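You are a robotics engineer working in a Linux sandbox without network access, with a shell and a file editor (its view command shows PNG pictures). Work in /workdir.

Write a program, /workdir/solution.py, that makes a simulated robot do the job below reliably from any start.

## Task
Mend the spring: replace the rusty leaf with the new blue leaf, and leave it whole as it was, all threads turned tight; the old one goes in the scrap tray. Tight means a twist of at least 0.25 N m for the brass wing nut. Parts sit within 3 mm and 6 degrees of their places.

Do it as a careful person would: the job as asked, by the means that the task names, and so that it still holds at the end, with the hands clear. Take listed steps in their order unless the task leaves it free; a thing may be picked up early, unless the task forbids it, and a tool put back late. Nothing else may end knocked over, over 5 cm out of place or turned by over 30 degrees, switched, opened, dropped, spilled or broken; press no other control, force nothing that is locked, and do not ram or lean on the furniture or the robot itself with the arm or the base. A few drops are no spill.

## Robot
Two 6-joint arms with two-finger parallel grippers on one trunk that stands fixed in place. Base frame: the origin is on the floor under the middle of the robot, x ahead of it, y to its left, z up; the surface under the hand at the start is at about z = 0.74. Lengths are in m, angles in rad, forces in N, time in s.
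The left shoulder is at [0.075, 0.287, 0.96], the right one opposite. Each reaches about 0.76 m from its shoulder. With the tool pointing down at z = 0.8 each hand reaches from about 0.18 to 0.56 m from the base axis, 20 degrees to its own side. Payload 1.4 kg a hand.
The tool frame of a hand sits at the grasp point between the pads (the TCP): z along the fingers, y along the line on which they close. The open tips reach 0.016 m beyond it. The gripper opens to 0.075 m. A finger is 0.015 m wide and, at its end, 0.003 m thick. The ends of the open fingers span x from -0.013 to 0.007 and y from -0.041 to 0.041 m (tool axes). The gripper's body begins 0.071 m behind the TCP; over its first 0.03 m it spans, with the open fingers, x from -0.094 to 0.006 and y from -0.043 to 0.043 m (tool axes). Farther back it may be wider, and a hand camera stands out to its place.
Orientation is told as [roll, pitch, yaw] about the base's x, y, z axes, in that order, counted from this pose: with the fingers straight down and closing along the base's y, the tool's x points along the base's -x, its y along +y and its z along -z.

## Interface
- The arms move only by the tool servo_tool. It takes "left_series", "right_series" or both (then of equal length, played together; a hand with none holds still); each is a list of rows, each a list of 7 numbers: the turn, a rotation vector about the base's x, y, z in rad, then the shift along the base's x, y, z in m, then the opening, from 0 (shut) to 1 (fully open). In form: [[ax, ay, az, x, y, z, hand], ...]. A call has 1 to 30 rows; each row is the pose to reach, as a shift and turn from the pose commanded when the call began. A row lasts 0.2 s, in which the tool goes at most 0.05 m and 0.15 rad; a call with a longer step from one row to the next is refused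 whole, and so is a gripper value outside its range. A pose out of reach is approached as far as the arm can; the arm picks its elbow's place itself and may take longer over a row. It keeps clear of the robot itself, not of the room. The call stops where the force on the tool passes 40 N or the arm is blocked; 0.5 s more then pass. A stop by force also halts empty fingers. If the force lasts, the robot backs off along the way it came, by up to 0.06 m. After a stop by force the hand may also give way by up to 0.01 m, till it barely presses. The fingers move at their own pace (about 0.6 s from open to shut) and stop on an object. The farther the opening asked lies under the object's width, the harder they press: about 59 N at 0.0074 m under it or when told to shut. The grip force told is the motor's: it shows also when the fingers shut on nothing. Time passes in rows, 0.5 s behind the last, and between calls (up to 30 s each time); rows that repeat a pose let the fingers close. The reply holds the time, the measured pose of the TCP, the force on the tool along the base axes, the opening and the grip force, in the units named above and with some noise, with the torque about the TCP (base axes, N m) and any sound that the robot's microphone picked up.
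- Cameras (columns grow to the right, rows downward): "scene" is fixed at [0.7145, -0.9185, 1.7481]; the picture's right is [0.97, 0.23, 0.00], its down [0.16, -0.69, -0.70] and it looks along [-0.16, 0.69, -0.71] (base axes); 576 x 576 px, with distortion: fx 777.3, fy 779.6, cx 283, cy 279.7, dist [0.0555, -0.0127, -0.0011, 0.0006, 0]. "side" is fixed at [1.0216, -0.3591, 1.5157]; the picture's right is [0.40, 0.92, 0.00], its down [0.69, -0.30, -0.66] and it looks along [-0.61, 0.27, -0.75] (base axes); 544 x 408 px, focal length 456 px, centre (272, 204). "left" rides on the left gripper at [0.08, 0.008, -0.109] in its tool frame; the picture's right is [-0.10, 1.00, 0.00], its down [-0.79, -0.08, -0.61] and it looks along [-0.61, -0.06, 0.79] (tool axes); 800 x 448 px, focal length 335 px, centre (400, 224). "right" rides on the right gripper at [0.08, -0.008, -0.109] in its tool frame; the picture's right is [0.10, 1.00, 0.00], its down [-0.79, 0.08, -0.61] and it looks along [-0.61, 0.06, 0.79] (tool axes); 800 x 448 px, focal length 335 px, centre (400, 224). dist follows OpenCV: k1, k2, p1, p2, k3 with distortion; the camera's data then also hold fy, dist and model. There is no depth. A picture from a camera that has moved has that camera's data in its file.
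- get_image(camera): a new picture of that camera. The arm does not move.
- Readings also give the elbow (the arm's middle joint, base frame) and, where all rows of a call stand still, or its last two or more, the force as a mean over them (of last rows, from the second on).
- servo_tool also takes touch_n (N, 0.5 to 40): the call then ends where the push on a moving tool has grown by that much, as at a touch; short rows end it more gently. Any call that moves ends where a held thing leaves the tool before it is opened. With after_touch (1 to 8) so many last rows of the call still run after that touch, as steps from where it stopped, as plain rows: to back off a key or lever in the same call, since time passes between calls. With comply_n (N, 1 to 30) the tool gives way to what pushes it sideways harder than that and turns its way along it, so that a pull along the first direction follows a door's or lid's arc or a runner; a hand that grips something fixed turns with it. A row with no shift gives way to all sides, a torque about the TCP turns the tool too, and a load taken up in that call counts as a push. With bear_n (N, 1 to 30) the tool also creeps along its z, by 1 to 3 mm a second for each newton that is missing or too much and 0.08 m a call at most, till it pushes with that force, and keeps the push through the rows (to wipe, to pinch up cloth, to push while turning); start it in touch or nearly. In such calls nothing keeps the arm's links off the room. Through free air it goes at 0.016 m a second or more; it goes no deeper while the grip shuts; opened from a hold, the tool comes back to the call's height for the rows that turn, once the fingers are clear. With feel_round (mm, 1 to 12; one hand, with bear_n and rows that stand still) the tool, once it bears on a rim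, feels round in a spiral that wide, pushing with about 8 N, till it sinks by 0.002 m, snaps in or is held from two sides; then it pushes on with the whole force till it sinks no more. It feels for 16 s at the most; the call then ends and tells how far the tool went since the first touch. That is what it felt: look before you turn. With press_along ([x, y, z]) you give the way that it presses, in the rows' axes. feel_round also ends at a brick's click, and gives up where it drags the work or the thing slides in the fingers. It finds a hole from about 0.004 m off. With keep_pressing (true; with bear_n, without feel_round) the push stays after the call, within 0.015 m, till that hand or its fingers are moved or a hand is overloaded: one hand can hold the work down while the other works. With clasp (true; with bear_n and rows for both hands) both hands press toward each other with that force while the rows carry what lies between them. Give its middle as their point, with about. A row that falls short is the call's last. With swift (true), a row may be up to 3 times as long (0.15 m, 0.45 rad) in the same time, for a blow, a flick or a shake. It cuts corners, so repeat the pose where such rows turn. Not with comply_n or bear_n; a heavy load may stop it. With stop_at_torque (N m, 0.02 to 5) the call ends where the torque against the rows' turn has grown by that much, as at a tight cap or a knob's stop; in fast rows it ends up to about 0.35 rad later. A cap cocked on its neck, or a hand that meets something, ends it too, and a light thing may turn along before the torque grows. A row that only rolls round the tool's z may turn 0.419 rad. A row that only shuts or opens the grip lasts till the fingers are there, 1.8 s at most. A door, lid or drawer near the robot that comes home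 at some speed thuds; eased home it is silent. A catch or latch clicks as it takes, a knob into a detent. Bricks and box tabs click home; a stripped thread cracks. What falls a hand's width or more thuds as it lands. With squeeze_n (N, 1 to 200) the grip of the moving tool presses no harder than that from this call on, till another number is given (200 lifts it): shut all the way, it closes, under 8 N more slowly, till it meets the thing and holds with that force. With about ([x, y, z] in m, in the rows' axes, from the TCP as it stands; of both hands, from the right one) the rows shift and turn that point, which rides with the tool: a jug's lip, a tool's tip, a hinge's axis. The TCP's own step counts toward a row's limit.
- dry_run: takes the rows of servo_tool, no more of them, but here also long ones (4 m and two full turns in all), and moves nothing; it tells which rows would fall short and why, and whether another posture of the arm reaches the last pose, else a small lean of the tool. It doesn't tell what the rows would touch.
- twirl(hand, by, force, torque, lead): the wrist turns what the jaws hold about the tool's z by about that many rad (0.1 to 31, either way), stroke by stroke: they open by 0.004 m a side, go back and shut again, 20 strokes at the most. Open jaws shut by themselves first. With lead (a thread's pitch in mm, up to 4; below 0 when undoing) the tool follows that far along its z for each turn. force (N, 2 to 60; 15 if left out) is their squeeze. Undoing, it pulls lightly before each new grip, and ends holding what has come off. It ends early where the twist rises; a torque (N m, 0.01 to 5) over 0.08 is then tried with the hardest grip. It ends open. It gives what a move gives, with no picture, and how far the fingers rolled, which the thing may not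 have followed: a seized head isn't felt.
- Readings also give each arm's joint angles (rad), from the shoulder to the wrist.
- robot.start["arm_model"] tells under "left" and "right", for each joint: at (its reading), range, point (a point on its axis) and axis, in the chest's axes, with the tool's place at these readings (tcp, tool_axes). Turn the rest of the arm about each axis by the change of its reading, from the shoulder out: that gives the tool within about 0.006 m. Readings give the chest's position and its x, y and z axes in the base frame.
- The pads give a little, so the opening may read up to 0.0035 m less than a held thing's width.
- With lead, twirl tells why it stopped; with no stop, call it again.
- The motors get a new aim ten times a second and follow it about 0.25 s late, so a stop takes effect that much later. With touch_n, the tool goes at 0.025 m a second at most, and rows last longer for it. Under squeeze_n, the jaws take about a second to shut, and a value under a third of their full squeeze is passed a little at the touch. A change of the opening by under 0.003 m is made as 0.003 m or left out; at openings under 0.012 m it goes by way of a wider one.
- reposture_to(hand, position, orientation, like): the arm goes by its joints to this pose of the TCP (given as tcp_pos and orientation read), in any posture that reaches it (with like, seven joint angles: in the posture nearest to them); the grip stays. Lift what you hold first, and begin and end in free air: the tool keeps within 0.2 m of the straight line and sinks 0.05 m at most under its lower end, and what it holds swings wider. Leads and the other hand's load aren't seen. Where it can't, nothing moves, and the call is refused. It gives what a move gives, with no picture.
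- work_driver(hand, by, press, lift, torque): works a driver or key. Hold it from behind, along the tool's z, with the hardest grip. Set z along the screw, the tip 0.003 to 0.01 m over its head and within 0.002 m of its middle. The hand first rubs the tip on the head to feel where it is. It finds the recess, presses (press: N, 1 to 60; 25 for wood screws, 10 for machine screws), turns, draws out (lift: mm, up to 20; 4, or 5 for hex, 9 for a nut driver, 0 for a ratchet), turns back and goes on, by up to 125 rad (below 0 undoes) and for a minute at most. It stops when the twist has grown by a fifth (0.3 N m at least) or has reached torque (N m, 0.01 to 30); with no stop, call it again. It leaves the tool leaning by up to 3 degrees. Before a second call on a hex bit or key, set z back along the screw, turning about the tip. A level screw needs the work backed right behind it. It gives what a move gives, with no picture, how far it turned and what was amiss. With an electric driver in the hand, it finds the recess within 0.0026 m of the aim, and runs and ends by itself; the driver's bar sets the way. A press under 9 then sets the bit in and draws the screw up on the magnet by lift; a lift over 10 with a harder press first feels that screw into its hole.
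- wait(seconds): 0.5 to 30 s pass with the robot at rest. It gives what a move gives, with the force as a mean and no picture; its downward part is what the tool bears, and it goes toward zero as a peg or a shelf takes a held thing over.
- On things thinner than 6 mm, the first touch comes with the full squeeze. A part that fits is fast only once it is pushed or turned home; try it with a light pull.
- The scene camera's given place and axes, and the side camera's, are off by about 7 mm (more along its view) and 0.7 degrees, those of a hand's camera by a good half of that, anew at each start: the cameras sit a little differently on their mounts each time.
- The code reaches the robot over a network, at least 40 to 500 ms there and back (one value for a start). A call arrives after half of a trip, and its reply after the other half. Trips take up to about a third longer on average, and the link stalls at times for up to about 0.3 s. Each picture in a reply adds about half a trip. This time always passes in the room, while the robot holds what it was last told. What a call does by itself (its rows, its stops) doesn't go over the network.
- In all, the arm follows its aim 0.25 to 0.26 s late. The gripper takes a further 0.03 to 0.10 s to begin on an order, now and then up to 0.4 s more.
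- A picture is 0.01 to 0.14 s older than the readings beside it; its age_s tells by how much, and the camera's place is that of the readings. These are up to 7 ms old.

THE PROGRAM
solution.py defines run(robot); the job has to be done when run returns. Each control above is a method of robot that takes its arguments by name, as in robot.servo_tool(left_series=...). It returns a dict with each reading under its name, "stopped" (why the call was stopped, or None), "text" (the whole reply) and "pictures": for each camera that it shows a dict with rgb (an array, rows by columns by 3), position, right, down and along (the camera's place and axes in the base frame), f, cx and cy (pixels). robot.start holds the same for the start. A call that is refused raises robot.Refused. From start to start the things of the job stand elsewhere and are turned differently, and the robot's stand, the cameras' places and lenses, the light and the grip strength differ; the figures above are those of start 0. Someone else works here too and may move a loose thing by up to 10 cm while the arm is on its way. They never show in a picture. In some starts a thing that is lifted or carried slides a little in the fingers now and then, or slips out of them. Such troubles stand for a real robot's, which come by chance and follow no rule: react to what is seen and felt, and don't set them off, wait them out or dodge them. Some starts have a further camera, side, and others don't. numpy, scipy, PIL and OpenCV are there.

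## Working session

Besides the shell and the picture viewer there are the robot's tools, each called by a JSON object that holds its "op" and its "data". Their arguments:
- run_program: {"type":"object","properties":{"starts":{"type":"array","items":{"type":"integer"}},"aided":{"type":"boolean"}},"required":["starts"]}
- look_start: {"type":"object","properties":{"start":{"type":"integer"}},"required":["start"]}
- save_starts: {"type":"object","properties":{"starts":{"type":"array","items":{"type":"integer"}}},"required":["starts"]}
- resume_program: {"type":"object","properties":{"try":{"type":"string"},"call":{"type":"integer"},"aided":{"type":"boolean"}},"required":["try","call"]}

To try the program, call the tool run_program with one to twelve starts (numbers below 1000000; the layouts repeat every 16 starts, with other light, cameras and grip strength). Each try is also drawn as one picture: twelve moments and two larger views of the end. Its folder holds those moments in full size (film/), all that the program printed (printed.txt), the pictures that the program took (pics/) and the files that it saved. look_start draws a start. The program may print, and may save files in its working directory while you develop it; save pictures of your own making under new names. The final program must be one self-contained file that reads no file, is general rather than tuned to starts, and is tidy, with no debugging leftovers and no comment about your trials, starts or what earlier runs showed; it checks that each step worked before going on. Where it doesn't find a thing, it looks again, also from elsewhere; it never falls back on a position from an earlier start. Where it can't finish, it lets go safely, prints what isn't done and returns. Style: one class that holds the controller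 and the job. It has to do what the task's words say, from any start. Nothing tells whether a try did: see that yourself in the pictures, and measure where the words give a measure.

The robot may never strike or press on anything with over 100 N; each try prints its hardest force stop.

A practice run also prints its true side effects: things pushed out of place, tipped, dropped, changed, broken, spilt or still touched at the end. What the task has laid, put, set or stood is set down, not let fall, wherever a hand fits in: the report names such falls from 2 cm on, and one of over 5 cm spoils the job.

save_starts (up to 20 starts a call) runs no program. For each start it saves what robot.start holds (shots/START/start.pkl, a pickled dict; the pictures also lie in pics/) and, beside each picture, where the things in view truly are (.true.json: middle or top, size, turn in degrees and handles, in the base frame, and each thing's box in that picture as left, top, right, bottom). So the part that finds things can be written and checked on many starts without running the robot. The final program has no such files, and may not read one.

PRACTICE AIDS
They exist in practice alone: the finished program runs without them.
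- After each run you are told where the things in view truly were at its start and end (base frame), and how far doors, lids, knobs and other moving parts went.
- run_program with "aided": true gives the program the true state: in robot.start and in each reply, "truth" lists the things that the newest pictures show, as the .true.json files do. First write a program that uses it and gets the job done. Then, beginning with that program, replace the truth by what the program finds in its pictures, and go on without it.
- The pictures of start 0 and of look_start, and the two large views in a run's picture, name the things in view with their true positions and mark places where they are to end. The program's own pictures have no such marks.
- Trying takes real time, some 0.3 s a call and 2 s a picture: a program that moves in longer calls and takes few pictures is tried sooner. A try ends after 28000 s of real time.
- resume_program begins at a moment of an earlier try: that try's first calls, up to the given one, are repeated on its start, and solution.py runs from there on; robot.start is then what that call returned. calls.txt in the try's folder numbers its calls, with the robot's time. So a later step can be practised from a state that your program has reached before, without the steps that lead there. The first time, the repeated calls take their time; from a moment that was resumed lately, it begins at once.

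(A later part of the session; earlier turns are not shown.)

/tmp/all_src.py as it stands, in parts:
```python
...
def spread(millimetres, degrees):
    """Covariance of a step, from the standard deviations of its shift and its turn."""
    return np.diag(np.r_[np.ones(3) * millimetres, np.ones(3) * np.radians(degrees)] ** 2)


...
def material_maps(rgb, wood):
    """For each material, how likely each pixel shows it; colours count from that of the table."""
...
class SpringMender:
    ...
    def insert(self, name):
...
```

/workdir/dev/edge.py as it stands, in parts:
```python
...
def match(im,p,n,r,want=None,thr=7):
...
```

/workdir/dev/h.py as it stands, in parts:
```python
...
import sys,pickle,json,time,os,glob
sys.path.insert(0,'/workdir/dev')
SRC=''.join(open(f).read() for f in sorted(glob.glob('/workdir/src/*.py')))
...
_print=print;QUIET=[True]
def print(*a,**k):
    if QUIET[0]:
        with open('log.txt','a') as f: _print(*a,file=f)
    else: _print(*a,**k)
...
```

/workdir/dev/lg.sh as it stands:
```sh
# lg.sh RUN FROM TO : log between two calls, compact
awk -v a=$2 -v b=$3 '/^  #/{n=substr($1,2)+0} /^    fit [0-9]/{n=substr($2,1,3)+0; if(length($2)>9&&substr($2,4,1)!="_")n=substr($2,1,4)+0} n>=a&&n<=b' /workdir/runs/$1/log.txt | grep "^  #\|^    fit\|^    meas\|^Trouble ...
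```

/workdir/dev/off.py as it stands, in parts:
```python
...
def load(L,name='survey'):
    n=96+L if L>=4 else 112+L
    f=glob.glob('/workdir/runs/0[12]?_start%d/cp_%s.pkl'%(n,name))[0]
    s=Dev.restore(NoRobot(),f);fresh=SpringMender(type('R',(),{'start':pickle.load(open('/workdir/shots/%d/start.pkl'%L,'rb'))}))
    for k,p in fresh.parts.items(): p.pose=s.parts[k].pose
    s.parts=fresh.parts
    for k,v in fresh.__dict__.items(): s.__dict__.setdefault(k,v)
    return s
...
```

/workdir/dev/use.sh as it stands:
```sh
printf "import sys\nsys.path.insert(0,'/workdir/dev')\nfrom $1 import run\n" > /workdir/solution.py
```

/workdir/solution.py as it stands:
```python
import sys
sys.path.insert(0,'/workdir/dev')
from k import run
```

```bash
cd /workdir && sh dev/lg.sh 052_start607 644 801 150 | grep "^meas\|open\|Trouble" | cut -c1-140; echo; sh dev/lg.sh 052_start605 539 646 150 | grep "^meas\|open\|Trouble" | cut -c1-140
```

```text
meas right pin 0.75 (67.1 -83.0 7.0 | 0.3 0.1 74.0) 
meas right pin 0.78 (66.3 -85.8 6.9 | 0.2 0.1 73.4) 
#651 open right 0 -> 13.0 f 50
meas right pin 0.76 (110.0 -96.8 83.5 | 0.2 0.1 -0.0) in hand (6.1 0.3 11.1 | 149.6 -0.1 -89.9)
meas right pin 0.79 (107.2 -83.8 83.4 | -2.3 -0.1 0.0) in hand (6.2 0.3 11.1 | 147.7 -0.0 -90.1)
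meas right pin 0.80 (105.8 -96.7 83.2 | 1.5 0.4 0.4) in hand (6.1 0.2 11.1 | 149.5 -0.2 -90.2)
meas right pin 0.79 (108.2 -86.2 84.2 | -2.1 -0.0 -0.2) in hand (6.2 0.3 11.1 | 147.9 -0.0 -90.2)
meas right pin 0.75 (105.2 -96.2 82.9 | 1.0 -0.2 0.2) in hand (7.2 0.2 9.3 | 149.5 -0.0 -90.3)
meas right pin 0.69 (108.5 -86.5 84.9 | -2.8 -0.0 0.2) in hand (7.2 0.1 9.4 | 147.4 -0.1 -90.8)
meas right pin 0.66 (106.0 -95.9 83.7 | 1.6 0.0 -0.4) in hand (8.3 0.1 7.5 | 149.2 0.3 -90.6)
meas right pin 0.68 (108.5 -85.3 84.2 | -2.4 0.6 -0.3) in hand (8.3 0.1 7.6 | 147.2 0.3 -90.3)
meas right pin 0.60 (107.0 -96.8 83.0 | 1.5 0.2 0.2) in hand (9.4 -0.1 5.7 | 149.1 0.1 -90.6)
meas right pin 0.70 (108.0 -83.8 84.6 | -2.6 0.1 -0.1) in hand (9.7 -0.0 5.9 | 146.7 0.2 -90.4)
meas right pin 0.66 (107.8 -96.4 84.1 | 2.4 0.0 -0.0) in hand (9.3 -0.0 5.8 | 149.3 0.3 -90.4)
meas right pin 0.67 (108.6 -82.9 84.4 | -2.6 -0.3 -0.8) in hand (9.4 -0.0 5.7 | 146.7 0.8 -90.0)
#779 open right 31 -> 31.0 f 0
meas right pin 0.76 (108.8 -42.8 83.2 | 2.2 -0.3 -0.7) 
meas right pin 0.93 (108.1 -41.6 82.3 | -0.3 0.5 0.0) 
#792 open right 0 -> 13.0 f 50
#796 open right 31 -> 31.0 f 0
meas right pin 0.85 (107.7 -41.9 82.0 | 2.2 -0.1 -0.2) 

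meas left pin 0.87 (-107.2 -41.3 82.7 | 1.7 -2.1 0.8) 
meas right pin 0.79 (84.6 -215.6 6.9 | 0.2 0.1 0.3) 
meas right pin 0.84 (84.6 -215.5 6.9 | 0.3 0.1 0.2) 
#546 open right 0 -> 12.9 f 59
meas right pin 0.68 (108.0 -95.6 84.1 | -0.5 -0.1 -0.7) in hand (5.0 0.2 9.1 | 144.0 0.5 -89.6)
meas right pin 0.75 (108.2 -84.3 84.2 | -2.0 0.4 0.3) in hand (5.3 0.5 9.1 | 142.2 -0.1 -89.5)
meas right pin 0.66 (106.9 -96.5 83.2 | 1.8 0.1 0.3) in hand (6.1 -0.0 7.3 | 144.0 0.0 -89.8)
meas right pin 0.79 (108.3 -83.5 85.3 | -2.0 0.1 0.8) in hand (6.2 -0.2 7.2 | 142.1 -0.6 -90.5)
meas right pin 0.63 (104.9 -95.6 84.5 | 1.3 -0.4 -0.9) in hand (6.1 0.0 7.3 | 143.9 0.2 -89.9)
meas right pin 0.77 (108.2 -84.6 85.1 | -1.8 0.8 0.6) in hand (6.2 -0.0 7.2 | 142.2 -0.8 -90.5)
meas right pin 0.64 (106.9 -95.8 84.2 | 1.5 -0.2 -1.0) in hand (7.2 -0.1 5.5 | 143.8 -0.2 -89.9)
meas right pin 0.77 (108.5 -82.8 84.6 | -1.7 0.4 0.8) in hand (7.2 -0.2 5.4 | 141.8 -0.9 -90.6)
#641 open right 31 -> 30.9 f 0
meas right pin 0.77 (108.6 -41.9 83.0 | 2.1 -0.8 -1.1) 
```

```bash
cd /workdir && cat dev/mont.py | head -20; ls runs/052_start607/ov_5[2-9]*right.jpg | xargs -n1 basename | tr '\n' ' '; cd runs/052_start607; python3 ../../dev/mont.py pin607 2 1.0 500,250,1100,650 ov_528_right.jpg ov_545_right.jpg ov_564_right.jpg ov_596_right.jpg
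```

```text
import cv2,sys,numpy as np
def mont(files,out,cols=2,scale=1.0,crop=None):
    import os
    ims=[]
    if os.path.exists(out): os.remove(out)
    files=[f for f in files if not isinstance(f,str) or os.path.exists(f)]
    for f in files:
        im=cv2.imread(f) if isinstance(f,str) else f
        if crop: im=im[crop[1]:crop[3],crop[0]:crop[2]]
        im=cv2.resize(im,None,fx=scale,fy=scale,interpolation=cv2.INTER_CUBIC if scale>=1 else cv2.INTER_AREA)
        if isinstance(f,str): cv2.putText(im,f.split('/')[-1][:-4],(5,18),0,.6,(0,255,255),2)
        ims.append(im)
    h=max(i.shape[0] for i in ims);w=max(i.shape[1] for i in ims)
    rows=-(-len(ims)//cols); C=np.zeros((h*rows,w*cols,3),np.uint8)
    for k,i in enumerate(ims): C[k//cols*h:k//cols*h+i.shape[0],k%cols*w:k%cols*w+i.shape[1]]=i
    cv2.imwrite(out,C)
if __name__=='__main__':
    a=sys.argv[1:]; crop=None
    if ',' in a[3]: crop=[int(x) for x in a.pop(3).split(',')]
    mont(a[3:],'/workdir/view/'+a[0]+'.png',int(a[1]),float(a[2]),crop)
ov_528_right.jpg ov_545_right.jpg ov_549_right.jpg ov_564_right.jpg ov_567_right.jpg ov_583_right.jpg ov_585_right.jpg ov_596_right.jpg 
```

View /workdir/view/pin607.png

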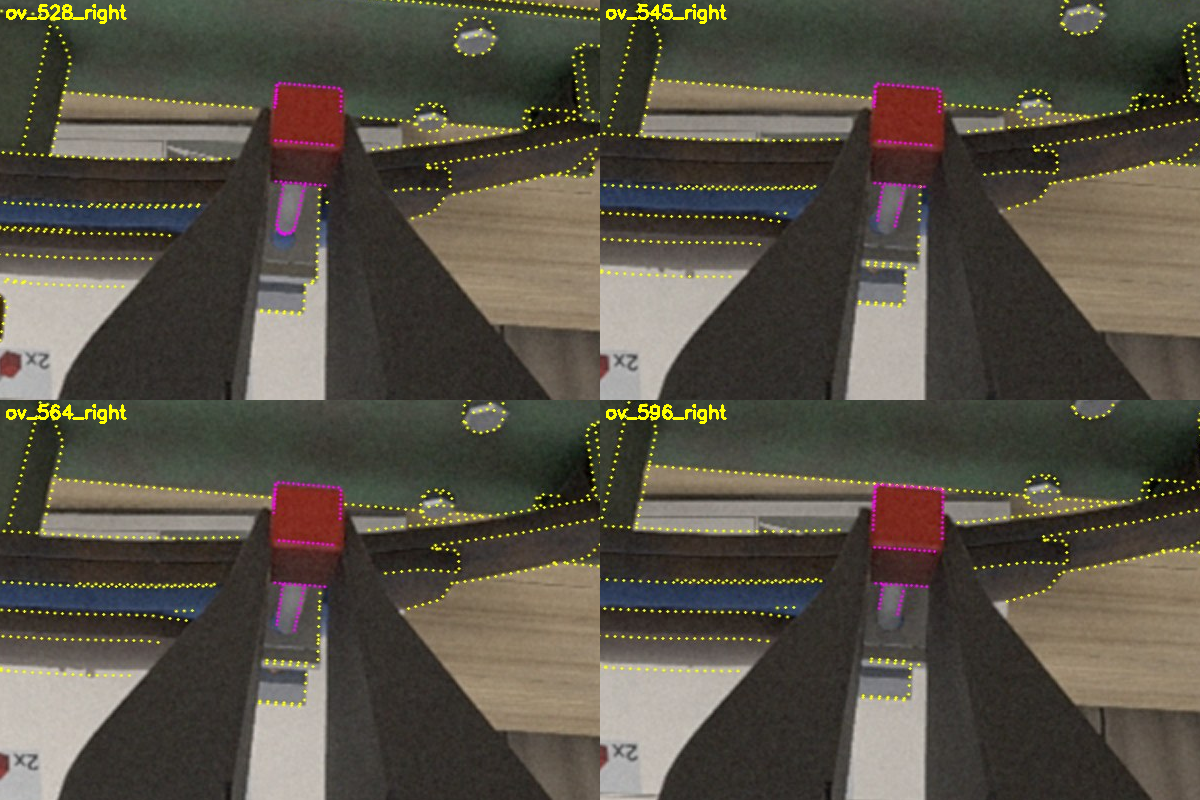

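```bash
cd /workdir && sh dev/lg.sh 052_start607 645 672 150; echo; sh dev/lg.sh 052_start605 540 552 150
```

```text
#645 r -> (68 -83 89) off [1.8 1.0 0.9] F [1 1 0] w 31.0 
fit 646_right stand n 1038 s0.80 a0.62 [-1.9 0.1 -0.9 | 0.27 0.34 0.12]
fit 646_right right pin n 137 s0.94 a0.80 [-0.5 1.5 0.0 | 0.35 0.12 -1.65]
meas right pin 0.75 (67.1 -83.0 7.0 | 0.3 0.1 74.0) 
#647 r -> (67 -83 43) off [0.2 0.8 1.2] F [-1 -4 1] w 31.0 
fit 648_right stand n 898 s0.77 a0.50 [-2.7 3.7 -3.4 | 0.38 0.52 0.81]
fit 648_right right pin n 135 s0.95 a0.82 [-2.9 -0.0 -0.1 | 0.23 0.11 -0.58]
meas right pin 0.78 (66.3 -85.8 6.9 | 0.2 0.1 73.4) 
#649 r -> (66 -86 19) off [0.3 1.4 1.0] F [1 1 2] w 31.0 
#650 r -> (66 -86 19) off [0.5 1.1 0.8] F [-1 -2 2] w 31.0 
#651 open right 0 -> 13.0 f 50
#652 r -> (66 -85 55) off [-0.0 -3.2 -5.5] F [-0 1 -2] w 13.0 
#653 r -> (108 -105 98) off [-1.0 -0.4 -0.8] F [-0 -1 1] w 13.0 
#654 r -> (108 -96 98) off [-0.2 -0.6 -2.2] F [-2 -4 0] w 13.0 
fit 655_right stand n 1503 s0.86 a0.64 [-3.1 0.8 -0.1 | -0.53 0.14 -0.00]
fit 655_right right pin n 77 s0.90 a0.84 [-0.3 0.4 0.4 | -0.41 0.11 -0.02]
meas right pin 0.76 (110.0 -96.8 83.5 | 0.2 0.1 -0.0) in hand (6.1 0.3 11.1 | 149.6 -0.1 -89.9)
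#656 r -> (108 -93 97) off [0.7 -1.3 -1.0] F [-1 -4 -1] w 13.0 
#657 r -> (108 -92 97) off [-0.2 0.9 0.3] F [-3 -4 0] w 13.0 
#658 r -> (108 -89 97) off [0.2 -1.3 -0.1] F [-1 -4 -1] w 13.0 
#659 r -> (108 -89 97) off [-1.0 -0.9 0.1] F [-1 -4 0] w 13.0 
#660 r -> (108 -89 97) off [1.0 0.9 -0.5] F [-1 -3 -0] w 13.0 
#661 r -> (109 -86 97) off [0.1 0.2 -0.4] F [-0 -1 0] w 13.0 
#662 r -> (108 -85 97) off [0.5 -0.8 -0.2] F [ 2 2 -0] w 13.0 
#663 r -> (109 -84 98) off [-0.2 -1.7 -1.0] F [-1 -4 -1] w 13.0 
#664 r -> (108 -84 96) off [0.4 -0.9 -0.2] F [-1 -2 0] w 13.0 
#665 r -> (108 -83 98) off [0.2 -1.6 -1.0] F [ 0 0 -1] w 13.0 
#666 r -> (109 -83 97) off [-0.5 -1.9 -0.5] F [-1 -2 -0] w 13.0 
#667 r -> (107 -83 97) off [0.3 -1.4 -0.3] F [-1 -4 1] w 13.0 
#668 r -> (109 -83 98) off [0.0 -1.3 -1.9] F [-2 -4 -1] w 13.0 
#669 r -> (109 -83 96) off [-1.1 -0.8 0.5] F [2 3 0] w 13.0 
#670 r -> (107 -82 98) off [0.3 -1.1 -1.5] F [ 1 1 -1] w 13.0 
#671 r -> (107 -83 97) off [0.1 -0.2 -0.2] F [ 1 -0 -1] w 13.0 
fit 672_right stand n 1539 s0.86 a0.61 [-1.1 0.4 1.0 | -0.08 -0.02 0.03]
fit 672_right right pin n 59 s0.87 a0.90 [-0.3 0.4 0.4 | -2.37 -0.05 0.11]
meas right pin 0.79 (107.2 -83.8 83.4 | -2.3 -0.1 0.0) in hand (6.2 0.3 11.1 | 147.7 -0.0 -90.1)

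#540 l -> (-367 90 262) off [0.8 -0.4 1.7] F [1 1 1] w 59.7 
#541 r -> (85 -217 89) off [-0.2 -1.1 -0.0] F [ 1 -0 1] w 30.9 
fit 542_right stand n 899 s0.82 a0.75 [-1.4 0.3 -0.1 | -0.16 0.08 0.30]
fit 542_right right pin n 135 s0.96 a0.82 [-0.2 0.0 -0.1 | 0.20 0.07 0.04]
meas right pin 0.79 (84.6 -215.6 6.9 | 0.2 0.1 0.3) 
#543 r -> (85 -217 43) off [-0.4 -1.3 -0.9] F [ 0 -2 2] w 30.9 
fit 544_right stand n 739 s0.80 a0.76 [-1.0 0.4 -1.4 | 0.19 0.09 0.23]
fit 544_right right pin n 125 s0.95 a0.88 [-0.0 0.1 -0.1 | 0.32 0.10 -0.05]
meas right pin 0.84 (84.6 -215.5 6.9 | 0.3 0.1 0.2) 
#545 r -> (85 -217 19) off [-0.8 0.2 -1.0] F [ 0 -0 1] w 30.9 
#546 open right 0 -> 12.9 f 59
#547 r -> (84 -216 53) off [0.6 -0.3 -1.4] F [-1 -0 -3] w 12.9 
#548 r -> (108 -106 95) off [-1.2 -1.1 -0.8] F [ 0 -1 1] w 12.9 
#549 r -> (108 -97 95) off [1.0 -2.4 -1.6] F [-0 -4 0] w 12.9 
#550 r -> (108 -97 95) off [-0.2 -0.0 -1.2] F [-2 -4 -0] w 12.9 
fit 551_right stand n 1620 s0.85 a0.68 [-0.6 0.7 0.7 | -0.23 0.10 0.09]
fit 551_right right pin n 60 s0.87 a0.78 [-0.2 0.4 0.6 | -0.74 -0.12 -0.63]
meas right pin 0.68 (108.0 -95.6 84.1 | -0.5 -0.1 -0.7) in hand (5.0 0.2 9.1 | 144.0 0.5 -89.6)
#552 r -> (108 -93 95) off [-1.2 -0.8 -0.2] F [-0 -4 -0] w 12.9 
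```

```bash
cd /workdir && cat > /tmp/sk.py <<'E'
import re,glob,sys
for d in sorted(sum([glob.glob('/workdir/runs/%s_start*'%a) for a in sys.argv[1:]],[])):
    step=None;out={}
    for l in open(d+'/log.txt'):
        if l.startswith('=== step'): step=int(l.split()[2])
        m=re.match(r'\s+meas (.*?) ([\d.]+) \((\S+) (\S+) (\S+) \| (\S+) (\S+) (\S+)\) in hand',l)
        if m and step in(7,8,9,10,11) and float(m[2])>0:
            x,y,z,p=map(float,m.group(3,4,5,6))
            if step>=10 and y>-92 : out.setdefault(step,[]).append('%.1f'%(y+91))
            if step in (7,8) and abs(y)<10 and z<116.5: out.setdefault(step,[]).append('%.1f'%(114-z))
            if step==9 and z<108: out.setdefault(step,[]).append('%.1f'%(106-z))
    print(d[-3:],' | '.join(' '.join(out.get(k,[])) for k in (7,8,9,10,11)))
E
python3 /tmp/sk.py 047 052
```

```text
500 0.7 6.1 | 6.5 | 4.3 | 8.2 | 8.2
501 7.7 | 6.8 | 5.8 | 7.7 | 9.6
502 7.0 | -0.3 6.0 | 5.6 | 8.5 | 7.7
503 6.4 | 6.9 | 4.4 | 9.4 | 7.9
504 8.4 | 7.3 | 5.9 | 7.7 | 8.4
505 6.9 | 8.0 | 3.9 | 8.8 | 4.0 8.9
506 7.5 | 6.9 | 6.6 | 8.5 | 9.4
507 8.0 | 7.3 | 5.3 | 9.4 | 8.5
508 0.6 6.5 | 7.1 | 5.4 | 7.9 | 8.7
509 7.3 | 7.0 | 5.7 | 9.0 | 8.0
510 7.0 | 6.2 | 6.6 | 9.8 | 8.2
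511 -1.7 10.2 | 6.9 | 6.0 | 8.2 | 8.6
600 -0.6 6.9 | 7.2 | 4.9 | 9.1 | 8.4
601 5.8 | 6.8 | 7.1 | 8.4 | 10.4
602 3.0 8.6 | 0.8 7.4 | 5.8 | 9.4 | 10.1
603 -1.3 6.4 | 8.2 | 5.3 | 9.3 | 9.4
604 8.6 | 7.1 | 4.2 | 8.8 | 8.2
605 7.1 | -0.6 6.7 | -0.4 3.7 | 9.2 | 6.7 7.5 6.4 8.2
606 -0.1 1.3 7.7 | -1.1 0.1 -1.3 6.1 | 5.2 | 9.0 | 8.4
607 6.6 | 7.2 | 4.7 | 6.8 6.0 5.3 8.0 | 7.2 4.8 4.5 5.7 7.2 8.1
608 8.3 | 7.6 | 4.2 | 7.9 | 8.2
609 7.0 | 6.5 | 5.0 | 9.8 | 9.5
610 7.6 | 7.5 | 5.4 | 8.1 | 9.9
614 6.4 | -1.0 7.4 | 4.2 | 8.2 | 10.0
```

```bash
cd /workdir && cat > dev/tr.py <<'E'
import numpy as np
def run(robot):
    for t in robot.start.get('truth',[]):
        if 'pin' in str(t) or 'long' in str(t): print(t)
E
sh dev/use.sh tr
```

```text
(no output)
```

{"op": "resume_program", "data": {"try": "052_start607", "call": 672, "aided": true}}

```text
start 607: the program ran to its end; ended at 1536 s after 0 calls; force stops 0; side effects: sp pin2 is still touched; picture: runs/053_start607/film.png
truly, at the start (base frame, m): long black leaf middle [0.47, 0.046, 0.804], turned -45.0 degrees; blue leaf middle [0.305, 0.108, 0.749], turned -49.0 degrees; short black leaf middle [0.47, 0.046, 0.826], turned -45.0 degrees; red clip pin middle [0.389, 0.118, 0.824], turned -45.0 degrees; red clip pin middle [0.542, -0.035, 0.824], turned -45.0 degrees; brass wing nut middle [0.47, 0.046, 0.844], turned -45.0 degrees; rusty leaf middle [0.47, 0.046, 0.815], turned -45.0 degrees; scrap top [0.566, -0.24, 0.744], turned -45.0 degrees; scrap tray middle [0.566, -0.24, 0.752], turned -45.0 degrees; leaflet middle [0.615, 0.146, 0.873], turned -36.0 degrees
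truly, at the end (base frame, m): long black leaf middle [0.47, 0.046, 0.804], turned -45.0 degrees; blue leaf middle [0.469, 0.046, 0.815], turned -45.0 degrees; short black leaf middle [0.47, 0.046, 0.826], turned -46.0 degrees; red clip pin middle [0.389, 0.118, 0.824], turned -45.0 degrees; red clip pin middle [0.508, -0.068, 0.826], turned -45.0 degrees; brass wing nut middle [0.47, 0.046, 0.844], turned -96.0 degrees; rusty leaf middle [0.55, -0.23, 0.753], turned -41.0 degrees; scrap top [0.566, -0.24, 0.744], turned -45.0 degrees; scrap tray middle [0.566, -0.24, 0.752], turned -45.0 degrees; leaflet middle [0.615, 0.146, 0.873], turned -36.0 degrees
{'name': 'long black leaf', 'centre': [0.47, 0.046, 0.804], 'size': [0.33, 0.035, 0.025], 'yaw': -45.0, 'tilt': 0, 'foot_top_z': [0.791, 0.816]}
{'name': 'red clip pin', 'centre': [0.389, 0.118, 0.824], 'size': [0.014, 0.014, 0.07], 'yaw': -45.0, 'tilt': 92, 'foot_top_z': [0.816, 0.832]}
{'name': 'red clip pin', 'centre': [0.508, -0.068, 0.825], 'size': [0.014, 0.014, 0.07], 'yaw': -45.0, 'tilt': 89, 'foot_top_z': [0.818, 0.833]}
```

```bash
cd /workdir && sh dev/use.sh k; cat src/b_vis.py
```

```text
# ---------------------------------------------------------------- pictures

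def log_colours(rgb):
    """Red and blue against green, and brightness, all as logarithms."""
    logs = np.log(cv2.GaussianBlur(rgb.astype(np.float32), (0, 0), 0.8) + 8)
    return np.dstack([logs[..., 0] - logs[..., 1], logs[..., 2] - logs[..., 1], logs.mean(2)])


def table_colour(view):
    """The colour that a camera gives to the yellowest bright stuff where the table must be."""
    x, y = np.meshgrid(np.arange(280, 650, 4), np.arange(-300, 300, 4))
    colours = pick(log_colours(view.rgb), project(view, carry(inv(view.told), np.dstack([x, y, 0 * x + TABLE_HEIGHT]))))
    colours = colours[colours[..., 2] >= min(4.5, np.percentile(colours[..., 2], 80))]
    return np.median(colours[colours[:, 1] <= np.percentile(colours[:, 1], 40)], 0)


def material_maps(rgb, wood):
    """For each material, how likely each pixel shows it; colours count from that of the table."""
    colours = log_colours(rgb)
    alike = colours[(np.abs(colours - wood) < (0.07, 0.09, 0.45)).all(2)]
    colours -= np.median(alike, 0) if len(alike) > 5000 else wood
    odds = np.array([(1 + (((colours - mean) / sigma) ** 2).sum(2) / 6) ** -4.5 / sigma.prod()
                     for mean, sigma in COLOURS])
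    odds /= odds.sum(0) + 0.5
    sunken = cv2.morphologyEx(colours[..., 2], cv2.MORPH_BLACKHAT, np.ones((23, 23)))
    return np.array([*odds, 1 - odds[WOOD], np.clip(2 * sunken - 0.2, 0, 1)])


def read_picture(picture, wood=None):
    """A picture free of distortion, with its lens and the camera's pose in the base frame."""
    rgb, focal = picture["rgb"], np.array([picture["f"], picture.get("fy", picture["f"])])
    centre = np.array([picture["cx"], picture["cy"]]) - 0.5
    if "dist" in picture:
        matrix = np.array([[focal[0], 0, centre[0]], [0, focal[1], centre[1]], [0, 0, 1]])
        rgb = cv2.undistort(np.ascontiguousarray(rgb), matrix, np.array(picture["dist"], float))
    axes = Rotation.from_matrix(np.array([picture[key] for key in ("right", "down", "along")]).T)
    view = SimpleNamespace(rgb=rgb, focal=focal, centre=centre, size=np.array(rgb.shape[1::-1]),
                           shade=np.sqrt(rgb.astype(np.float32) + 4) * 16,
                           told=frame(axes.as_matrix(), np.array(picture["position"]) * 1000))
    view.wood = table_colour(view) if wood is None else wood
    view.maps = material_maps(rgb, view.wood)
    return view


def project(view, points):
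    return points[..., :2] / np.maximum(points[..., 2:], 1) * view.focal + view.centre


def rays_through(view, pixels):
    return np.c_[(pixels - view.centre) / view.focal, np.ones(len(pixels))]


def pick(image, pixels, outside=0.0):
    return cv2.remap(image, pixels.astype(np.float32), None, cv2.INTER_LINEAR, borderValue=outside)


def cast(bodies, rays):
    """What each ray from the camera meets first among the bodies {name: (solid, pose)}."""
    hit = SimpleNamespace(depth=np.full(len(rays), np.inf), body=np.full(len(rays), "", object),
                          material=np.full(len(rays), WOOD), normal=np.zeros((len(rays), 3)))
    for name, (shape, pose) in bodies.items():
        corners = carry(pose, shape.corners)
        flat = corners[:, :2] / np.maximum(corners[:, 2:], 1e-3)
        some = np.flatnonzero(((rays[:, :2] >= flat.min(0)) & (rays[:, :2] <= flat.max(0))).all(1))
        if not len(some):
            continue
        normals = shape.normals @ pose[:3, :3].T
        slopes = (rays[some] @ normals.T).astype(np.float32)
        slopes[np.abs(slopes) < 1e-9] = 1e-9
        depths = (shape.offsets + normals @ pose[:3, 3]).astype(np.float32) / slopes
        entries = np.where(slopes < 0, depths, -1e9)
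        enter = np.maximum.reduceat(entries, shape.first, 1)
        leave = np.minimum.reduceat(np.where(slopes > 0, depths, 1e9), shape.first, 1)
        enter = np.where((enter < leave) & (enter > 0), enter, np.inf)
        closer = enter.min(1) < hit.depth[some]
        some, enter, entries = some[closer], enter[closer], entries[closer]
        face = np.where(shape.piece == enter.argmin(1)[:, None], entries, -2e9).argmax(1)
        hit.depth[some], hit.body[some] = enter.min(1), name
        hit.material[some], hit.normal[some] = shape.materials[face], normals[face]
    return hit


def outline(view, bodies, names, spacing=4.0):
    """Points on the edges of the named bodies that show in the picture, and the way across them."""
    starts, ends = [], []
    for shape, pose in (bodies[name] for name in names):
        front = shape.normals @ inv(pose)[:3, 3] > shape.offsets
        i, j, left, right = shape.edges.T
        sharp = (shape.normals[left] * shape.normals[right]).sum(1) < 0.75
        corners = carry(pose, shape.corners)
        shown = (front[left] != front[right]) | (front[left] & sharp)
        shown &= (corners[i, 2] > 5) & (corners[j, 2] > 5)
        starts.append(corners[i[shown]])
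        ends.append(corners[j[shown]])
    starts, ends = np.vstack(starts), np.vstack(ends)
    along = project(view, ends) - project(view, starts)
    counts = np.minimum(np.round(norm(along, axis=1) / spacing), 300).astype(int)
    edge = np.repeat(np.arange(len(counts)), counts)
    share = (np.arange(len(edge)) - np.repeat(np.cumsum(counts) - counts, counts) + 0.5) / counts[edge]
    points = starts[edge] + (ends - starts)[edge] * share[:, None]
    pixels = project(view, points)
    across = along[edge] @ [[0, 1], [-1, 0]] / norm(along[edge], axis=1)[:, None]
    keep = ((pixels > 5) & (pixels < view.size - 6)).all(1)
    keep[keep] = cast(bodies, rays_through(view, pixels[keep])).depth > points[keep, 2] - 0.7
    points, pixels, across = points[keep], pixels[keep], across[keep]
    a, b, far_a, far_b = (cast(bodies, rays_through(view, pixels + step * across)) for step in (-1.3, 1.3, -3.5, 3.5))
    crease = (a.material != WOOD) & ((a.normal * b.normal).sum(1) < 0.75)
    crease &= (far_a.material == a.material) & (far_b.material == a.material)
    keep = np.where(a.material == b.material, crease, True)
    if "gripper" in names:
        keep &= a.material != b.material
    else:
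        keep &= ~np.any([(side.material == FINGER) & (side.depth < points[:, 2] + 3) for side in (far_a, far_b)], 0)
    across[b.depth < a.depth] *= -1
    return points[keep], across[keep]


def find_edges(view, pixels, across, reach):
    """How far across each point the picture's nearest clear edge lies, and how strong it is."""
    steps = np.arange(-reach - 1, reach + 1.01, 0.5)
    line = pixels[:, None] + steps[:, None] * across[:, None]
    along = (across @ [[0, 1], [-1, 0]])[:, None]
    shades = sum(pick(view.shade, np.clip(line + side * along, 0, view.size - 1)) for side in (-1, 0, 1)) / 3
    slope, steps = norm(shades[:, 4:] - shades[:, :-4], axis=2), steps[2:-2]
    peaks = (slope[:, 1:-1] >= slope[:, :-2]) & (slope[:, 1:-1] > slope[:, 2:])
    merit = peaks * np.sqrt(slope[:, 1:-1]) * np.exp(-0.5 * (steps[1:-1] / (0.7 * reach)) ** 2)
    best, rows = merit.argmax(1) + 1, np.arange(len(pixels))
    before, peak, after = (slope[rows, best + k] for k in (-1, 0, 1))
    offsets = steps[best] + 0.25 * (before - after) / np.minimum(before - 2 * peak + after, -1e-6)
    found = merit.max(1) > 0
    return offsets * found, peak * found


def probes(view, bodies, names):
    """Points beside the named bodies' edges, by (material, whether it should show there)."""
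    points, across = outline(view, bodies, names, 3.0)
    pixels = project(view, points)
    own = cast(bodies, rays_through(view, pixels - 1.3 * across)).material
    rays = rays_through(view, np.vstack([pixels + step * across for step in (-6, -2.5, 2.5, 6)]))
    hit, depth = cast(bodies, rays), np.tile(points[:, 2], 4)
    inside = np.isin(hit.body, names)
    material = np.where(inside, hit.material, np.tile(own, 4))
    usable = (inside | ((hit.depth > depth) & (hit.material != material))) & ~np.isin(material, (WOOD, FINGER))
    inside |= material == HOLE
    points = rays * np.where(inside & (material != HOLE), hit.depth, depth)[:, None]
    groups = {}
    for key in sorted(set(zip(material[usable], inside[usable]))):
        members = points[usable & (material == key[0]) & (inside == key[1])]
        groups[key] = members[np.linspace(0, len(members) - 1, min(len(members), 50)).astype(int)]
    return groups


def cover(view, bodies):
    """The pixels behind which the bodies lie."""
    mask = np.zeros(view.size[::-1], np.uint8)
    for shape, pose in bodies:
        for corners in shape.hulls:
            corners = carry(pose, corners)
            points = np.linspace(corners[:, None], corners, 2 if corners[:, 2].min() > 20 else 30).reshape(-1, 3)
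            if (points[:, 2] > 20).any():
                cv2.fillConvexPoly(mask, cv2.convexHull(project(view, points[points[:, 2] > 20]).astype(np.int32)), 1)
    return cv2.dilate(mask, np.ones((5, 5))) > 0


def search(view, groups, anchor, covariance, hidden):
    """The step of the anchor frame that best lays the probes on their materials, and their score."""
    random = np.random.default_rng(0)
    local = {key: carry(inv(anchor), points).astype(np.float32) for key, points in groups.items()}
    total = sum(map(len, local.values()))

    def places(steps, points):
        axes = (anchor[:3, :3] @ Rotation.from_rotvec(steps[:, 3:]).as_matrix()).astype(np.float32)
        return project(view, points @ axes.transpose(0, 2, 1) + carry(anchor, steps[:, :3])[:, None].astype(np.float32))

    mean, cloud = np.zeros(6), covariance
    scatter = places(random.multivariate_normal(mean, cloud, 50), np.vstack(list(local.values()))).std(0).mean()
    maps = {material: np.where(hidden, 0.3, view.maps[material]).astype(np.float32) for material, _ in local}
    for blur in (blur for blur in (9, 6, 4, 3, 2, 1.5, 1, 0.7) if blur <= max(1, scatter)):
        steps = random.multivariate_normal(mean, cloud, 3000 if cloud is covariance else 800)
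        blurred = {material: cv2.GaussianBlur(image, (0, 0), blur) for material, image in maps.items()}
        scores = 0
        for (material, inside), points in local.items():
            shown = pick(blurred[material], places(steps, points), 0.3)
            scores = scores + (shown if inside else 1 - shown).sum(1) / total
        best = np.argsort(0.001 * ((steps @ inv(covariance)) * steps).sum(1) - scores)[:40]
        mean, cloud = steps[best[:15]].mean(0), 1.3 * np.cov(steps[best].T) + 1e-4 * covariance
    return mean, scores[best[0]]


def fit(view, bodies, names, anchor, covariance, riders=()):
    """Fit the named bodies to the picture by moving the anchor frame, which the riders follow too.

    All poses are in the camera's frame; the covariance is that of a step in the anchor's own axes.
    """
    result = SimpleNamespace(step=np.zeros(6), score=0.0, agreement=0.0, points=np.zeros((0, 3)))

    def moved():
        motion = anchor @ nudge(np.eye(4), result.step) @ inv(anchor)
        return {name: (shape, motion @ pose if name in (*names, *riders) else pose)
                for name, (shape, pose) in bodies.items()}

    if len(outline(view, bodies, names)[0]) < 15:
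        return result
    hidden = cover(view, [bodies[name] for name in bodies if name == "gripper" and name not in names])
    groups = probes(view, bodies, names)
    for (_, inside), points in groups.items():
        if inside:
            for pixel in project(view, points).astype(int):
                cv2.circle(hidden.view(np.uint8), tuple(map(int, pixel)), 6, 0, -1)
    if groups:
        result.step, result.score = search(view, groups, anchor, covariance, hidden)
    for reach in (4, 3, 2, 2):
        points, across = outline(view, moved(), names, 4.0 if "stand" in names else 2.5)
        if len(points) < 15:
            result.agreement = 0.0
            return result
        offsets, strengths = find_edges(view, project(view, points), across, reach)
        pull = view.focal[0] / points[:, 2:] * np.c_[across, -(across * points[:, :2]).sum(1) / points[:, 2]]
        arms = points - carry(anchor, result.step[:3])
        slopes = np.c_[pull @ anchor[:3, :3], np.cross(arms, pull) @ anchor[:3, :3]]
        misfit = offsets
        for _ in range(4):
            weights = np.clip(strengths / 25, 0, 1) ** 2 / (1 + (misfit / (0.25 * reach)) ** 2)
            weights *= 4 * min(1.0, 100 / max(weights.sum(), 1))
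            # Blur moves all edges a little inward or outward, which must not be taken for distance.
            shares = weights / (weights.sum() + 5)
            centred = slopes - shares @ slopes
            result.information = centred.T @ (slopes * weights[:, None])
            change = np.linalg.solve(result.information + inv(covariance),
                                     centred.T @ (weights * offsets) - inv(covariance) @ result.step)
            misfit = offsets - shares @ offsets - centred @ change
        result.step = gap(np.eye(4), nudge(nudge(np.eye(4), result.step), change))
        result.points = points
        result.agreement = np.mean((np.abs(misfit) < 0.8) & (strengths > 10))
    return result


def plan_view(view, image, middle, half_size, cell, height, outside=0.0):
    """The image as it lies on a level plane, on a square grid of cells round the middle."""
    steps = np.arange(-half_size, half_size + cell / 2, cell)
    x, y = np.meshgrid(middle[0] + steps, middle[1] + steps)
    points = carry(inv(view.pose), np.dstack([x, y, x * 0 + height]))
    steep = view.pose[2, 3] - height > 0.35 * norm(points, axis=2)
    return np.where(steep & (points[..., 2] > 1), pick(image, project(view, points), outside), np.float32(outside))


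def spot(view, bodies, middle, radius, covers=(), others=(), barred=lambda x, y: 0):
    """Where on the table the bodies match the picture best: their level pose and its score.

    Both the covers, which hide the table, and the other bodies, which account for their own colours,
    are given in the camera's frame. barred tells which places don't count.
    """
    hidden = cover(view, covers)
    size = max(norm(carry(pose, shape.corners)[:, :2], axis=1).max() for shape, pose in bodies.values())
    cell = np.clip(size / 40, 1.5, 4.0)
    count, margin = int(size / cell) + 5, int(radius / cell)
    steps = np.arange(-count, count + 1) * cell
    x, y = np.meshgrid(steps, steps)
    above = shift(z=5000) @ turn("x", 180)
    hit = cast({name: (shape, inv(above) @ pose) for name, (shape, pose) in bodies.items()},
               np.c_[x.ravel() / 5000, -y.ravel() / 5000, np.ones(x.size)])
    layers = []
    for material in set(hit.material) - {WOOD, PLAIN}:
        inside = (hit.material == material).reshape(x.shape).astype(np.uint8)
        if inside.sum() * cell ** 2 < 150:
            continue
        ring = cv2.dilate(inside, np.ones((7, 7))) - inside
        explained = cover(view, [(shape, pose) for shape, pose in others if material in shape.materials])
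        image = np.where(hidden, 0.1, view.maps[material] * ~explained - 0.4 * view.maps[WOOD]).astype(np.float32)
        height = 5000 - np.median(hit.depth[hit.material == material])
        layers.append((np.float32(inside / inside.sum() - 0.6 * ring / ring.sum()),
                       plan_view(view, image, middle, (count + margin) * cell, cell, height, 0.1)))
    right, down = np.meshgrid(*[np.arange(-margin, margin + 1) * cell] * 2)
    handicap = 0.05 * np.hypot(right, down) / radius + barred(middle[0] + right, middle[1] + down)
    best = (-np.inf, None)
    for yaw in range(0, 360, 4):
        spin = cv2.getRotationMatrix2D((count, count), -yaw, 1)
        scores = sum(cv2.matchTemplate(plane, cv2.warpAffine(pattern, spin, x.shape), cv2.TM_CCORR)
                     for pattern, plane in layers) / len(layers) - handicap
        row, column = np.unravel_index(scores.argmax(), scores.shape)
        if scores[row, column] > best[0]:
            place = shift(middle[0] + right[row, column], middle[1] + down[row, column])
            best = (scores[row, column], place @ turn("z", yaw))
    return best[1], best[0]
```

```bash
cd /workdir && cat > /tmp/dp.py <<'E'
import sys,glob,pickle,re
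sys.path.insert(0,'/workdir/dev')
import h
from h import *
def loadv(f):
    v,b,name,cov=pickle.load(open(f,'rb'));v=SimpleNamespace(**v);del v.tag
    v.shade=np.sqrt(v.rgb.astype(np.float32)+4)*16;v.maps=material_maps(v.rgb,v.wood);return v,b,name,cov
h.print=lambda *a,**k:None
for d in sys.argv[1:]:
    L=open(d+'/log.txt').read();L=L[L.index('=== step 10'):]
    for name in('left pin','right pin'):
        tags=re.findall(r'fit (\d+_\w+) %s .*\n\s+meas %s (.*)'%(name,name),L)
        out=[];held=0
        for tag,rest in tags:
            inh='in hand' in rest
            if inh: held+=1
            if held>1 or (held and not inh): continue
            v,b,nm,cov=loadv('%s/m_%s_%s.pkl'%(d,tag,name.replace(' ','')))
            P=b[nm][1];ray=inv(P)[:3,3]-[0,20,0];ray/=norm(ray)
            C=spread(1.5,1.0);C[:3,:3]+=np.outer(ray,ray)*8**2
            r=h._fit(v,b,[nm],P,C)
            post=inv(r.information+inv(C))
            out.append('%s%s %+.1f±%.1f a%.2f'%(tag[:5],'H' if inh else ' ',r.step[:3]@ray,np.sqrt(ray@post[:3,:3]@ray),r.agreement))
        h._print(d[-3:],name[:1],' | '.join(out))
E
python3 /tmp/dp.py runs/052_start6*
```

```text
600 l 433_l  +4.4±2.1 a0.80 | 435_l  +5.1±1.6 a0.76 | 442_lH -9.4±1.4 a0.94
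600 r 494_l  -4.6±2.0 a0.80 | 496_l  -9.6±1.7 a0.96 | 502_lH -8.8±1.6 a0.85
601 l 482_l  -12.8±2.1 a0.84 | 484_l  -12.5±2.0 a0.92 | 493_lH -18.7±2.5 a0.86
601 r 528_r  -15.8±1.6 a0.91 | 532_r  -12.6±1.9 a0.90 | 544_rH -6.0±3.2 a0.86
602 l 556_r  -12.3±1.9 a0.92 | 558_r  -5.6±1.8 a0.89 | 565_rH -12.4±1.9 a0.98
602 r 604_r  -11.1±2.0 a0.89 | 606_r  -2.1±1.6 a0.88 | 614_rH -8.2±1.7 a0.87
603 l 430_l  -1.8±2.1 a0.73 | 432_l  -9.2±1.9 a0.82 | 439_lH -14.8±1.6 a0.94
603 r 470_l  -12.1±1.8 a0.86 | 472_l  -9.2±1.8 a0.90 | 478_lH -12.1±1.8 a1.00
604 l 418_l  +1.6±1.9 a0.80 | 420_l  +8.3±1.6 a0.79 | 427_lH -8.9±1.5 a0.84
604 r 460_r  -12.7±2.1 a0.90 | 462_r  -8.7±2.3 a0.83 | 469_rH -14.7±2.6 a0.88
605 l 494_l  -10.4±2.7 a0.77 | 496_l  -8.8±2.3 a0.86 | 502_lH -15.6±2.2 a1.00
605 r 542_r  -11.5±2.0 a0.92 | 544_r  -8.2±1.9 a0.90 | 551_rH -10.5±2.0 a0.86
606 l 521_r  -14.0±1.7 a0.91 | 523_r  -10.1±1.6 a0.90 | 529_rH -9.9±1.7 a0.89
606 r 570_r  -14.2±1.7 a0.91 | 572_r  -12.2±1.5 a0.89 | 579_rH -10.5±1.7 a0.90
607 l 508_r  -5.1±1.8 a0.77 | 510_r  -3.4±1.6 a0.93 | 528_rH -6.1±1.7 a0.87
607 r 646_r  -10.8±2.0 a0.83 | 648_r  -6.9±1.7 a0.87 | 655_rH -10.4±1.8 a0.92
608 l 503_r  -6.5±2.3 a0.78 | 505_r  -9.7±1.9 a0.88 | 511_rH -13.3±2.0 a0.91
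608 r 549_r  -11.4±2.0 a0.96 | 551_r  -10.4±1.8 a0.97 | 557_rH -10.4±2.3 a0.87
609 l 433_l  -11.4±1.8 a0.85 | 435_l  -8.2±1.8 a0.92 | 441_lH -14.7±1.9 a0.96
609 r 471_l  -12.4±2.0 a0.87 | 473_l  -9.9±2.1 a0.92 | 479_lH -14.2±2.2 a0.91
610 l 446_l  -12.3±2.1 a0.81 | 448_l  -9.8±1.8 a0.92 | 458_lH -17.0±1.8 a0.96
610 r 487_r  -14.5±1.7 a0.94 | 489_r  -3.9±1.7 a0.98 | 495_rH -6.5±2.8 a0.90
614 l 497_l  -13.2±1.8 a0.96 | 499_l  -9.6±1.8 a0.91 | 506_lH -6.5±1.9 a0.82
614 r 535_r  -13.4±1.8 a0.87 | 537_r  -11.6±1.6 a0.96 | 543_rH -9.4±2.8 a0.83
```

```bash
cd /workdir && sh dev/lg.sh 052_start608 555 590 130 | grep -v "^fit"; echo; sh dev/lg.sh 052_start607 730 782 130 | grep -v "^fit"
```

```text
#555 r -> (108 -106 96) off [1.0 -1.9 -0.5] F [-1 -0 1] w 12.8 
#556 r -> (108 -97 96) off [-0.4 -0.8 -1.2] F [-1 -4 -1] w 12.8 
meas right pin 0.70 (111.5 -97.7 82.9 | 0.1 -0.6 -0.5) in hand (6.6 0.1 10.2 | 144.4 0.5 -90.3)
#558 r -> (108 -94 97) off [0.6 -0.7 -0.4] F [-2 -3 -1] w 12.8 
#559 r -> (108 -92 97) off [0.0 -0.7 -1.4] F [-1 -4 -0] w 12.8 
#560 r -> (108 -91 97) off [0.8 0.1 -0.0] F [-1 -2 -1] w 12.8 
#561 r -> (108 -90 97) off [0.3 -1.5 -0.2] F [-1 -4 0] w 12.8 
#562 r -> (108 -90 97) off [-0.8 1.2 -0.2] F [-2 -5 -0] w 12.8 
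#563 r -> (108 -87 96) off [0.3 -0.3 0.2] F [-2 -3 0] w 12.8 
#564 r -> (108 -86 97) off [0.1 -0.4 -0.7] F [-2 -3 0] w 12.8 
#565 r -> (109 -85 97) off [0.0 0.3 0.2] F [-1 -4 0] w 12.8 
#566 r -> (108 -83 96) off [0.5 -0.7 1.3] F [1 0 1] w 12.8 
#567 r -> (108 -83 97) off [-0.4 -0.7 -0.7] F [-1 -3 0] w 12.8 
#568 r -> (107 -83 97) off [0.0 -0.0 -0.1] F [-1 -2 1] w 12.8 
meas right pin 0.78 (107.9 -82.8 83.9 | -2.0 0.2 1.4) in hand (6.6 -0.0 10.1 | 142.4 -0.4 -91.2)
#570 r -> (108 -76 97) off [0.3 -1.0 -0.8] F [-2 -3 0] w 12.8 
#571 r -> (108 -70 97) off [-0.0 -0.4 -0.7] F [-2 -4 0] w 12.8 
#572 r -> (108 -64 97) off [-0.2 -2.0 -0.7] F [-2 -5 -0] w 12.8 
#573 r -> (108 -59 97) off [-0.5 0.2 0.1] F [-1 -4 -0] w 12.8 
#574 r -> (108 -54 97) off [-0.2 -0.8 -0.6] F [-1 -4 -1] w 12.8 
#575 r -> (108 -52 97) off [0.2 -2.2 -1.2] F [-2 -5 0] w 12.8 
#576 r -> (108 -51 97) off [-0.3 0.0 -0.7] F [-1 -4 -0] w 12.8 
#577 r -> (108 -48 97) off [0.1 0.3 0.2] F [0 0 1] w 12.8 
#578 r -> (108 -44 96) off [-0.5 -1.7 0.4] F [-2 -5 -0] w 12.8 
#579 r -> (108 -43 97) off [-0.3 -0.0 -0.4] F [ 0 -1 0] w 12.8 
#580 r -> (109 -42 97) off [-0.4 -0.7 -0.9] F [-2 -4 -0] w 12.8 
#581 r -> (108 -42 97) off [-1.8 2.3 1.1] F [-1 -6 -5] w 12.8 
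#582 r -> (108 -42 95) off [-0.7 1.6 1.3] F [ 1 3 -1] w 12.8 
#583 r -> (108 -40 96) off [1.0 -1.0 -0.4] F [ 2 3 -0] w 12.8 
#584 open right 31 -> 30.7 f 0
#585 r -> (108 -41 130) off [1.0 0.7 -0.2] F [ 2 5 -1] w 30.7 
#586 r -> (147 -447 261) off [1.0 1.0 2.0] F [1 1 2] w 30.7 
#587 l -> (24 -30 145) off [0.9 0.6 3.3] F [-1 1 2] w 61.8 
meas right pin 0.79 (108.5 -40.5 83.0 | 1.4 6.4 -0.1) 
#589 l -> (-339 97 262) off [-0.4 0.6 0.5] F [2 2 2] w 61.8 
#590 r -> (110 -43 118) off [-0.1 0.5 1.5] F [-0 -1 2] w 30.7 

#730 r -> (107 -86 94) off [0.4 -0.5 0.7] F [-2 -4 -0] w 13.0 
#731 r -> (107 -85 94) off [-0.1 -1.3 -0.1] F [-2 -3 1] w 13.0 
#732 r -> (107 -84 94) off [-0.1 -0.9 -0.4] F [-0 -4 0] w 13.0 
#733 r -> (107 -84 94) off [0.0 -1.2 -0.9] F [-2 -3 0] w 13.0 
#734 r -> (106 -83 94) off [0.2 0.7 -0.1] F [-0 -1 -0] w 13.0 
#735 r -> (107 -81 95) off [-0.3 -1.5 -0.4] F [-0 -2 -0] w 13.0 
#736 r -> (107 -81 93) off [0.8 -0.8 0.4] F [ 0 -1 1] w 13.0 
#737 r -> (106 -80 95) off [-0.2 -1.3 -1.0] F [-1 -2 0] w 13.0 
#738 r -> (108 -80 94) off [0.7 -0.4 -0.1] F [-2 -4 -1] w 13.0 
#739 r -> (106 -79 94) off [1.2 -0.9 0.1] F [-1 -2 1] w 13.0 
#740 r -> (107 -79 95) off [-0.9 -1.3 -1.3] F [-1 -4 0] w 13.0 
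#741 r -> (107 -78 93) off [-0.2 0.3 1.0] F [-1 -4 -0] w 13.0 
#742 r -> (105 -77 95) off [0.9 -1.5 -0.6] F [-1 -3 -1] w 13.0 
#743 r -> (108 -77 95) off [-0.3 -1.6 -0.2] F [-1 -1 -0] w 13.0 
#744 r -> (108 -79 94) off [0.8 -0.4 -0.2] F [-2 -3 -0] w 13.0 
meas right pin 0.70 (108.0 -83.8 84.6 | -2.6 0.1 -0.1) in hand (9.7 -0.0 5.9 | 146.7 0.2 -90.4)
#746 r -> (108 -91 95) off [-0.4 -0.8 -1.1] F [ 2 6 -2] w 13.0 
meas right pin 0.66 (107.8 -96.4 84.1 | 2.4 0.0 -0.0) in hand (9.3 -0.0 5.8 | 149.3 0.3 -90.4)
#748 r -> (108 -88 93) off [0.7 -0.5 1.7] F [-1 -4 0] w 13.0 
#749 r -> (108 -86 93) off [0.8 -0.6 -0.2] F [ 0 -4 0] w 13.0 
#750 r -> (108 -86 93) off [0.5 0.0 0.2] F [1 1 0] w 13.0 
#751 r -> (108 -84 93) off [-0.0 -0.7 0.3] F [-1 -1 0] w 13.0 
#752 r -> (108 -83 93) off [0.0 -1.5 -0.0] F [-2 -3 1] w 13.0 
#753 r -> (108 -83 93) off [0.1 -0.1 1.1] F [-1 -4 0] w 13.0 
#754 r -> (108 -82 93) off [0.2 0.7 0.4] F [-1 -4 -1] w 13.0 
#755 r -> (109 -80 93) off [-0.4 1.4 0.1] F [ 0 -1 0] w 13.0 
#756 r -> (108 -77 92) off [0.1 -0.6 0.9] F [-1 -4 0] w 13.0 
#757 r -> (108 -78 93) off [0.4 0.2 0.3] F [-1 -1 2] w 13.0 
meas right pin 0.67 (108.6 -82.9 84.4 | -2.6 -0.3 -0.8) in hand (9.4 -0.0 5.7 | 146.7 0.8 -90.0)
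#759 r -> (108 -71 94) off [0.8 -2.0 -0.0] F [-1 -5 -1] w 13.0 
#760 r -> (108 -66 94) off [-0.2 -1.7 -0.1] F [-2 -6 0] w 13.0 
#761 r -> (108 -60 94) off [0.4 0.2 -0.1] F [-2 -4 -1] w 13.0 
#762 r -> (108 -53 94) off [0.1 -1.1 -0.0] F [-2 -5 -0] w 13.0 
#763 r -> (108 -48 94) off [-0.2 -0.7 0.1] F [-1 -5 -2] w 13.0 
#764 r -> (108 -46 94) off [0.4 -1.3 0.3] F [-1 -4 0] w 13.0 
#765 r -> (108 -44 94) off [0.8 -0.8 0.4] F [-2 -5 -0] w 13.0 
#766 r -> (108 -42 95) off [0.1 -0.3 0.1] F [-2 -9 -1] w 13.0 
#767 r -> (108 -39 94) off [0.5 0.2 0.9] F [-2 -5 -0] w 13.0 
#768 r -> (108 -36 94) off [0.8 -2.0 0.5] F [-2 -5 -0] w 13.0 
#769 r -> (109 -36 95) off [-0.3 -1.8 0.4] F [ 0 -1 2] w 13.0 
#770 r -> (108 -36 94) off [0.4 -1.8 1.3] F [1 1 4] w 13.0 
#771 r -> (108 -36 95) off [0.6 -1.8 -0.1] F [-0 -2 2] w 13.0 
#772 r -> (109 -36 94) off [-0.6 -1.7 0.9] F [-1 -6 2] w 13.0 
#773 r -> (107 -36 94) off [1.3 -1.7 1.0] F [ 1 -1 3] w 13.0 
#774 r -> (109 -36 95) off [-0.4 -1.6 -0.6] F [-2 -6 2] w 13.0 
#775 r -> (108 -36 93) off [-0.2 -1.7 1.8] F [-0 -4 4] w 13.0 
#776 r -> (108 -36 94) off [-0.5 -0.5 1.4] F [-0 -8 -0] w 13.0 
#777 r -> (108 -36 92) off [0.2 -1.2 2.1] F [1 4 0] w 13.0 
#778 r -> (108 -38 95) off [1.6 -1.9 -0.8] F [ 1 3 -1] w 13.0 
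#779 open right 31 -> 31.0 f 0
#780 r -> (110 -38 129) off [1.0 0.9 0.1] F [-1 0 -2] w 31.0 
#781 r -> (155 -432 264) off [0.3 0.7 0.9] F [2 2 0] w 31.0 
#782 l -> (24 -30 145) off [1.7 1.2 2.0] F [1 0 3] w 58.8 
```

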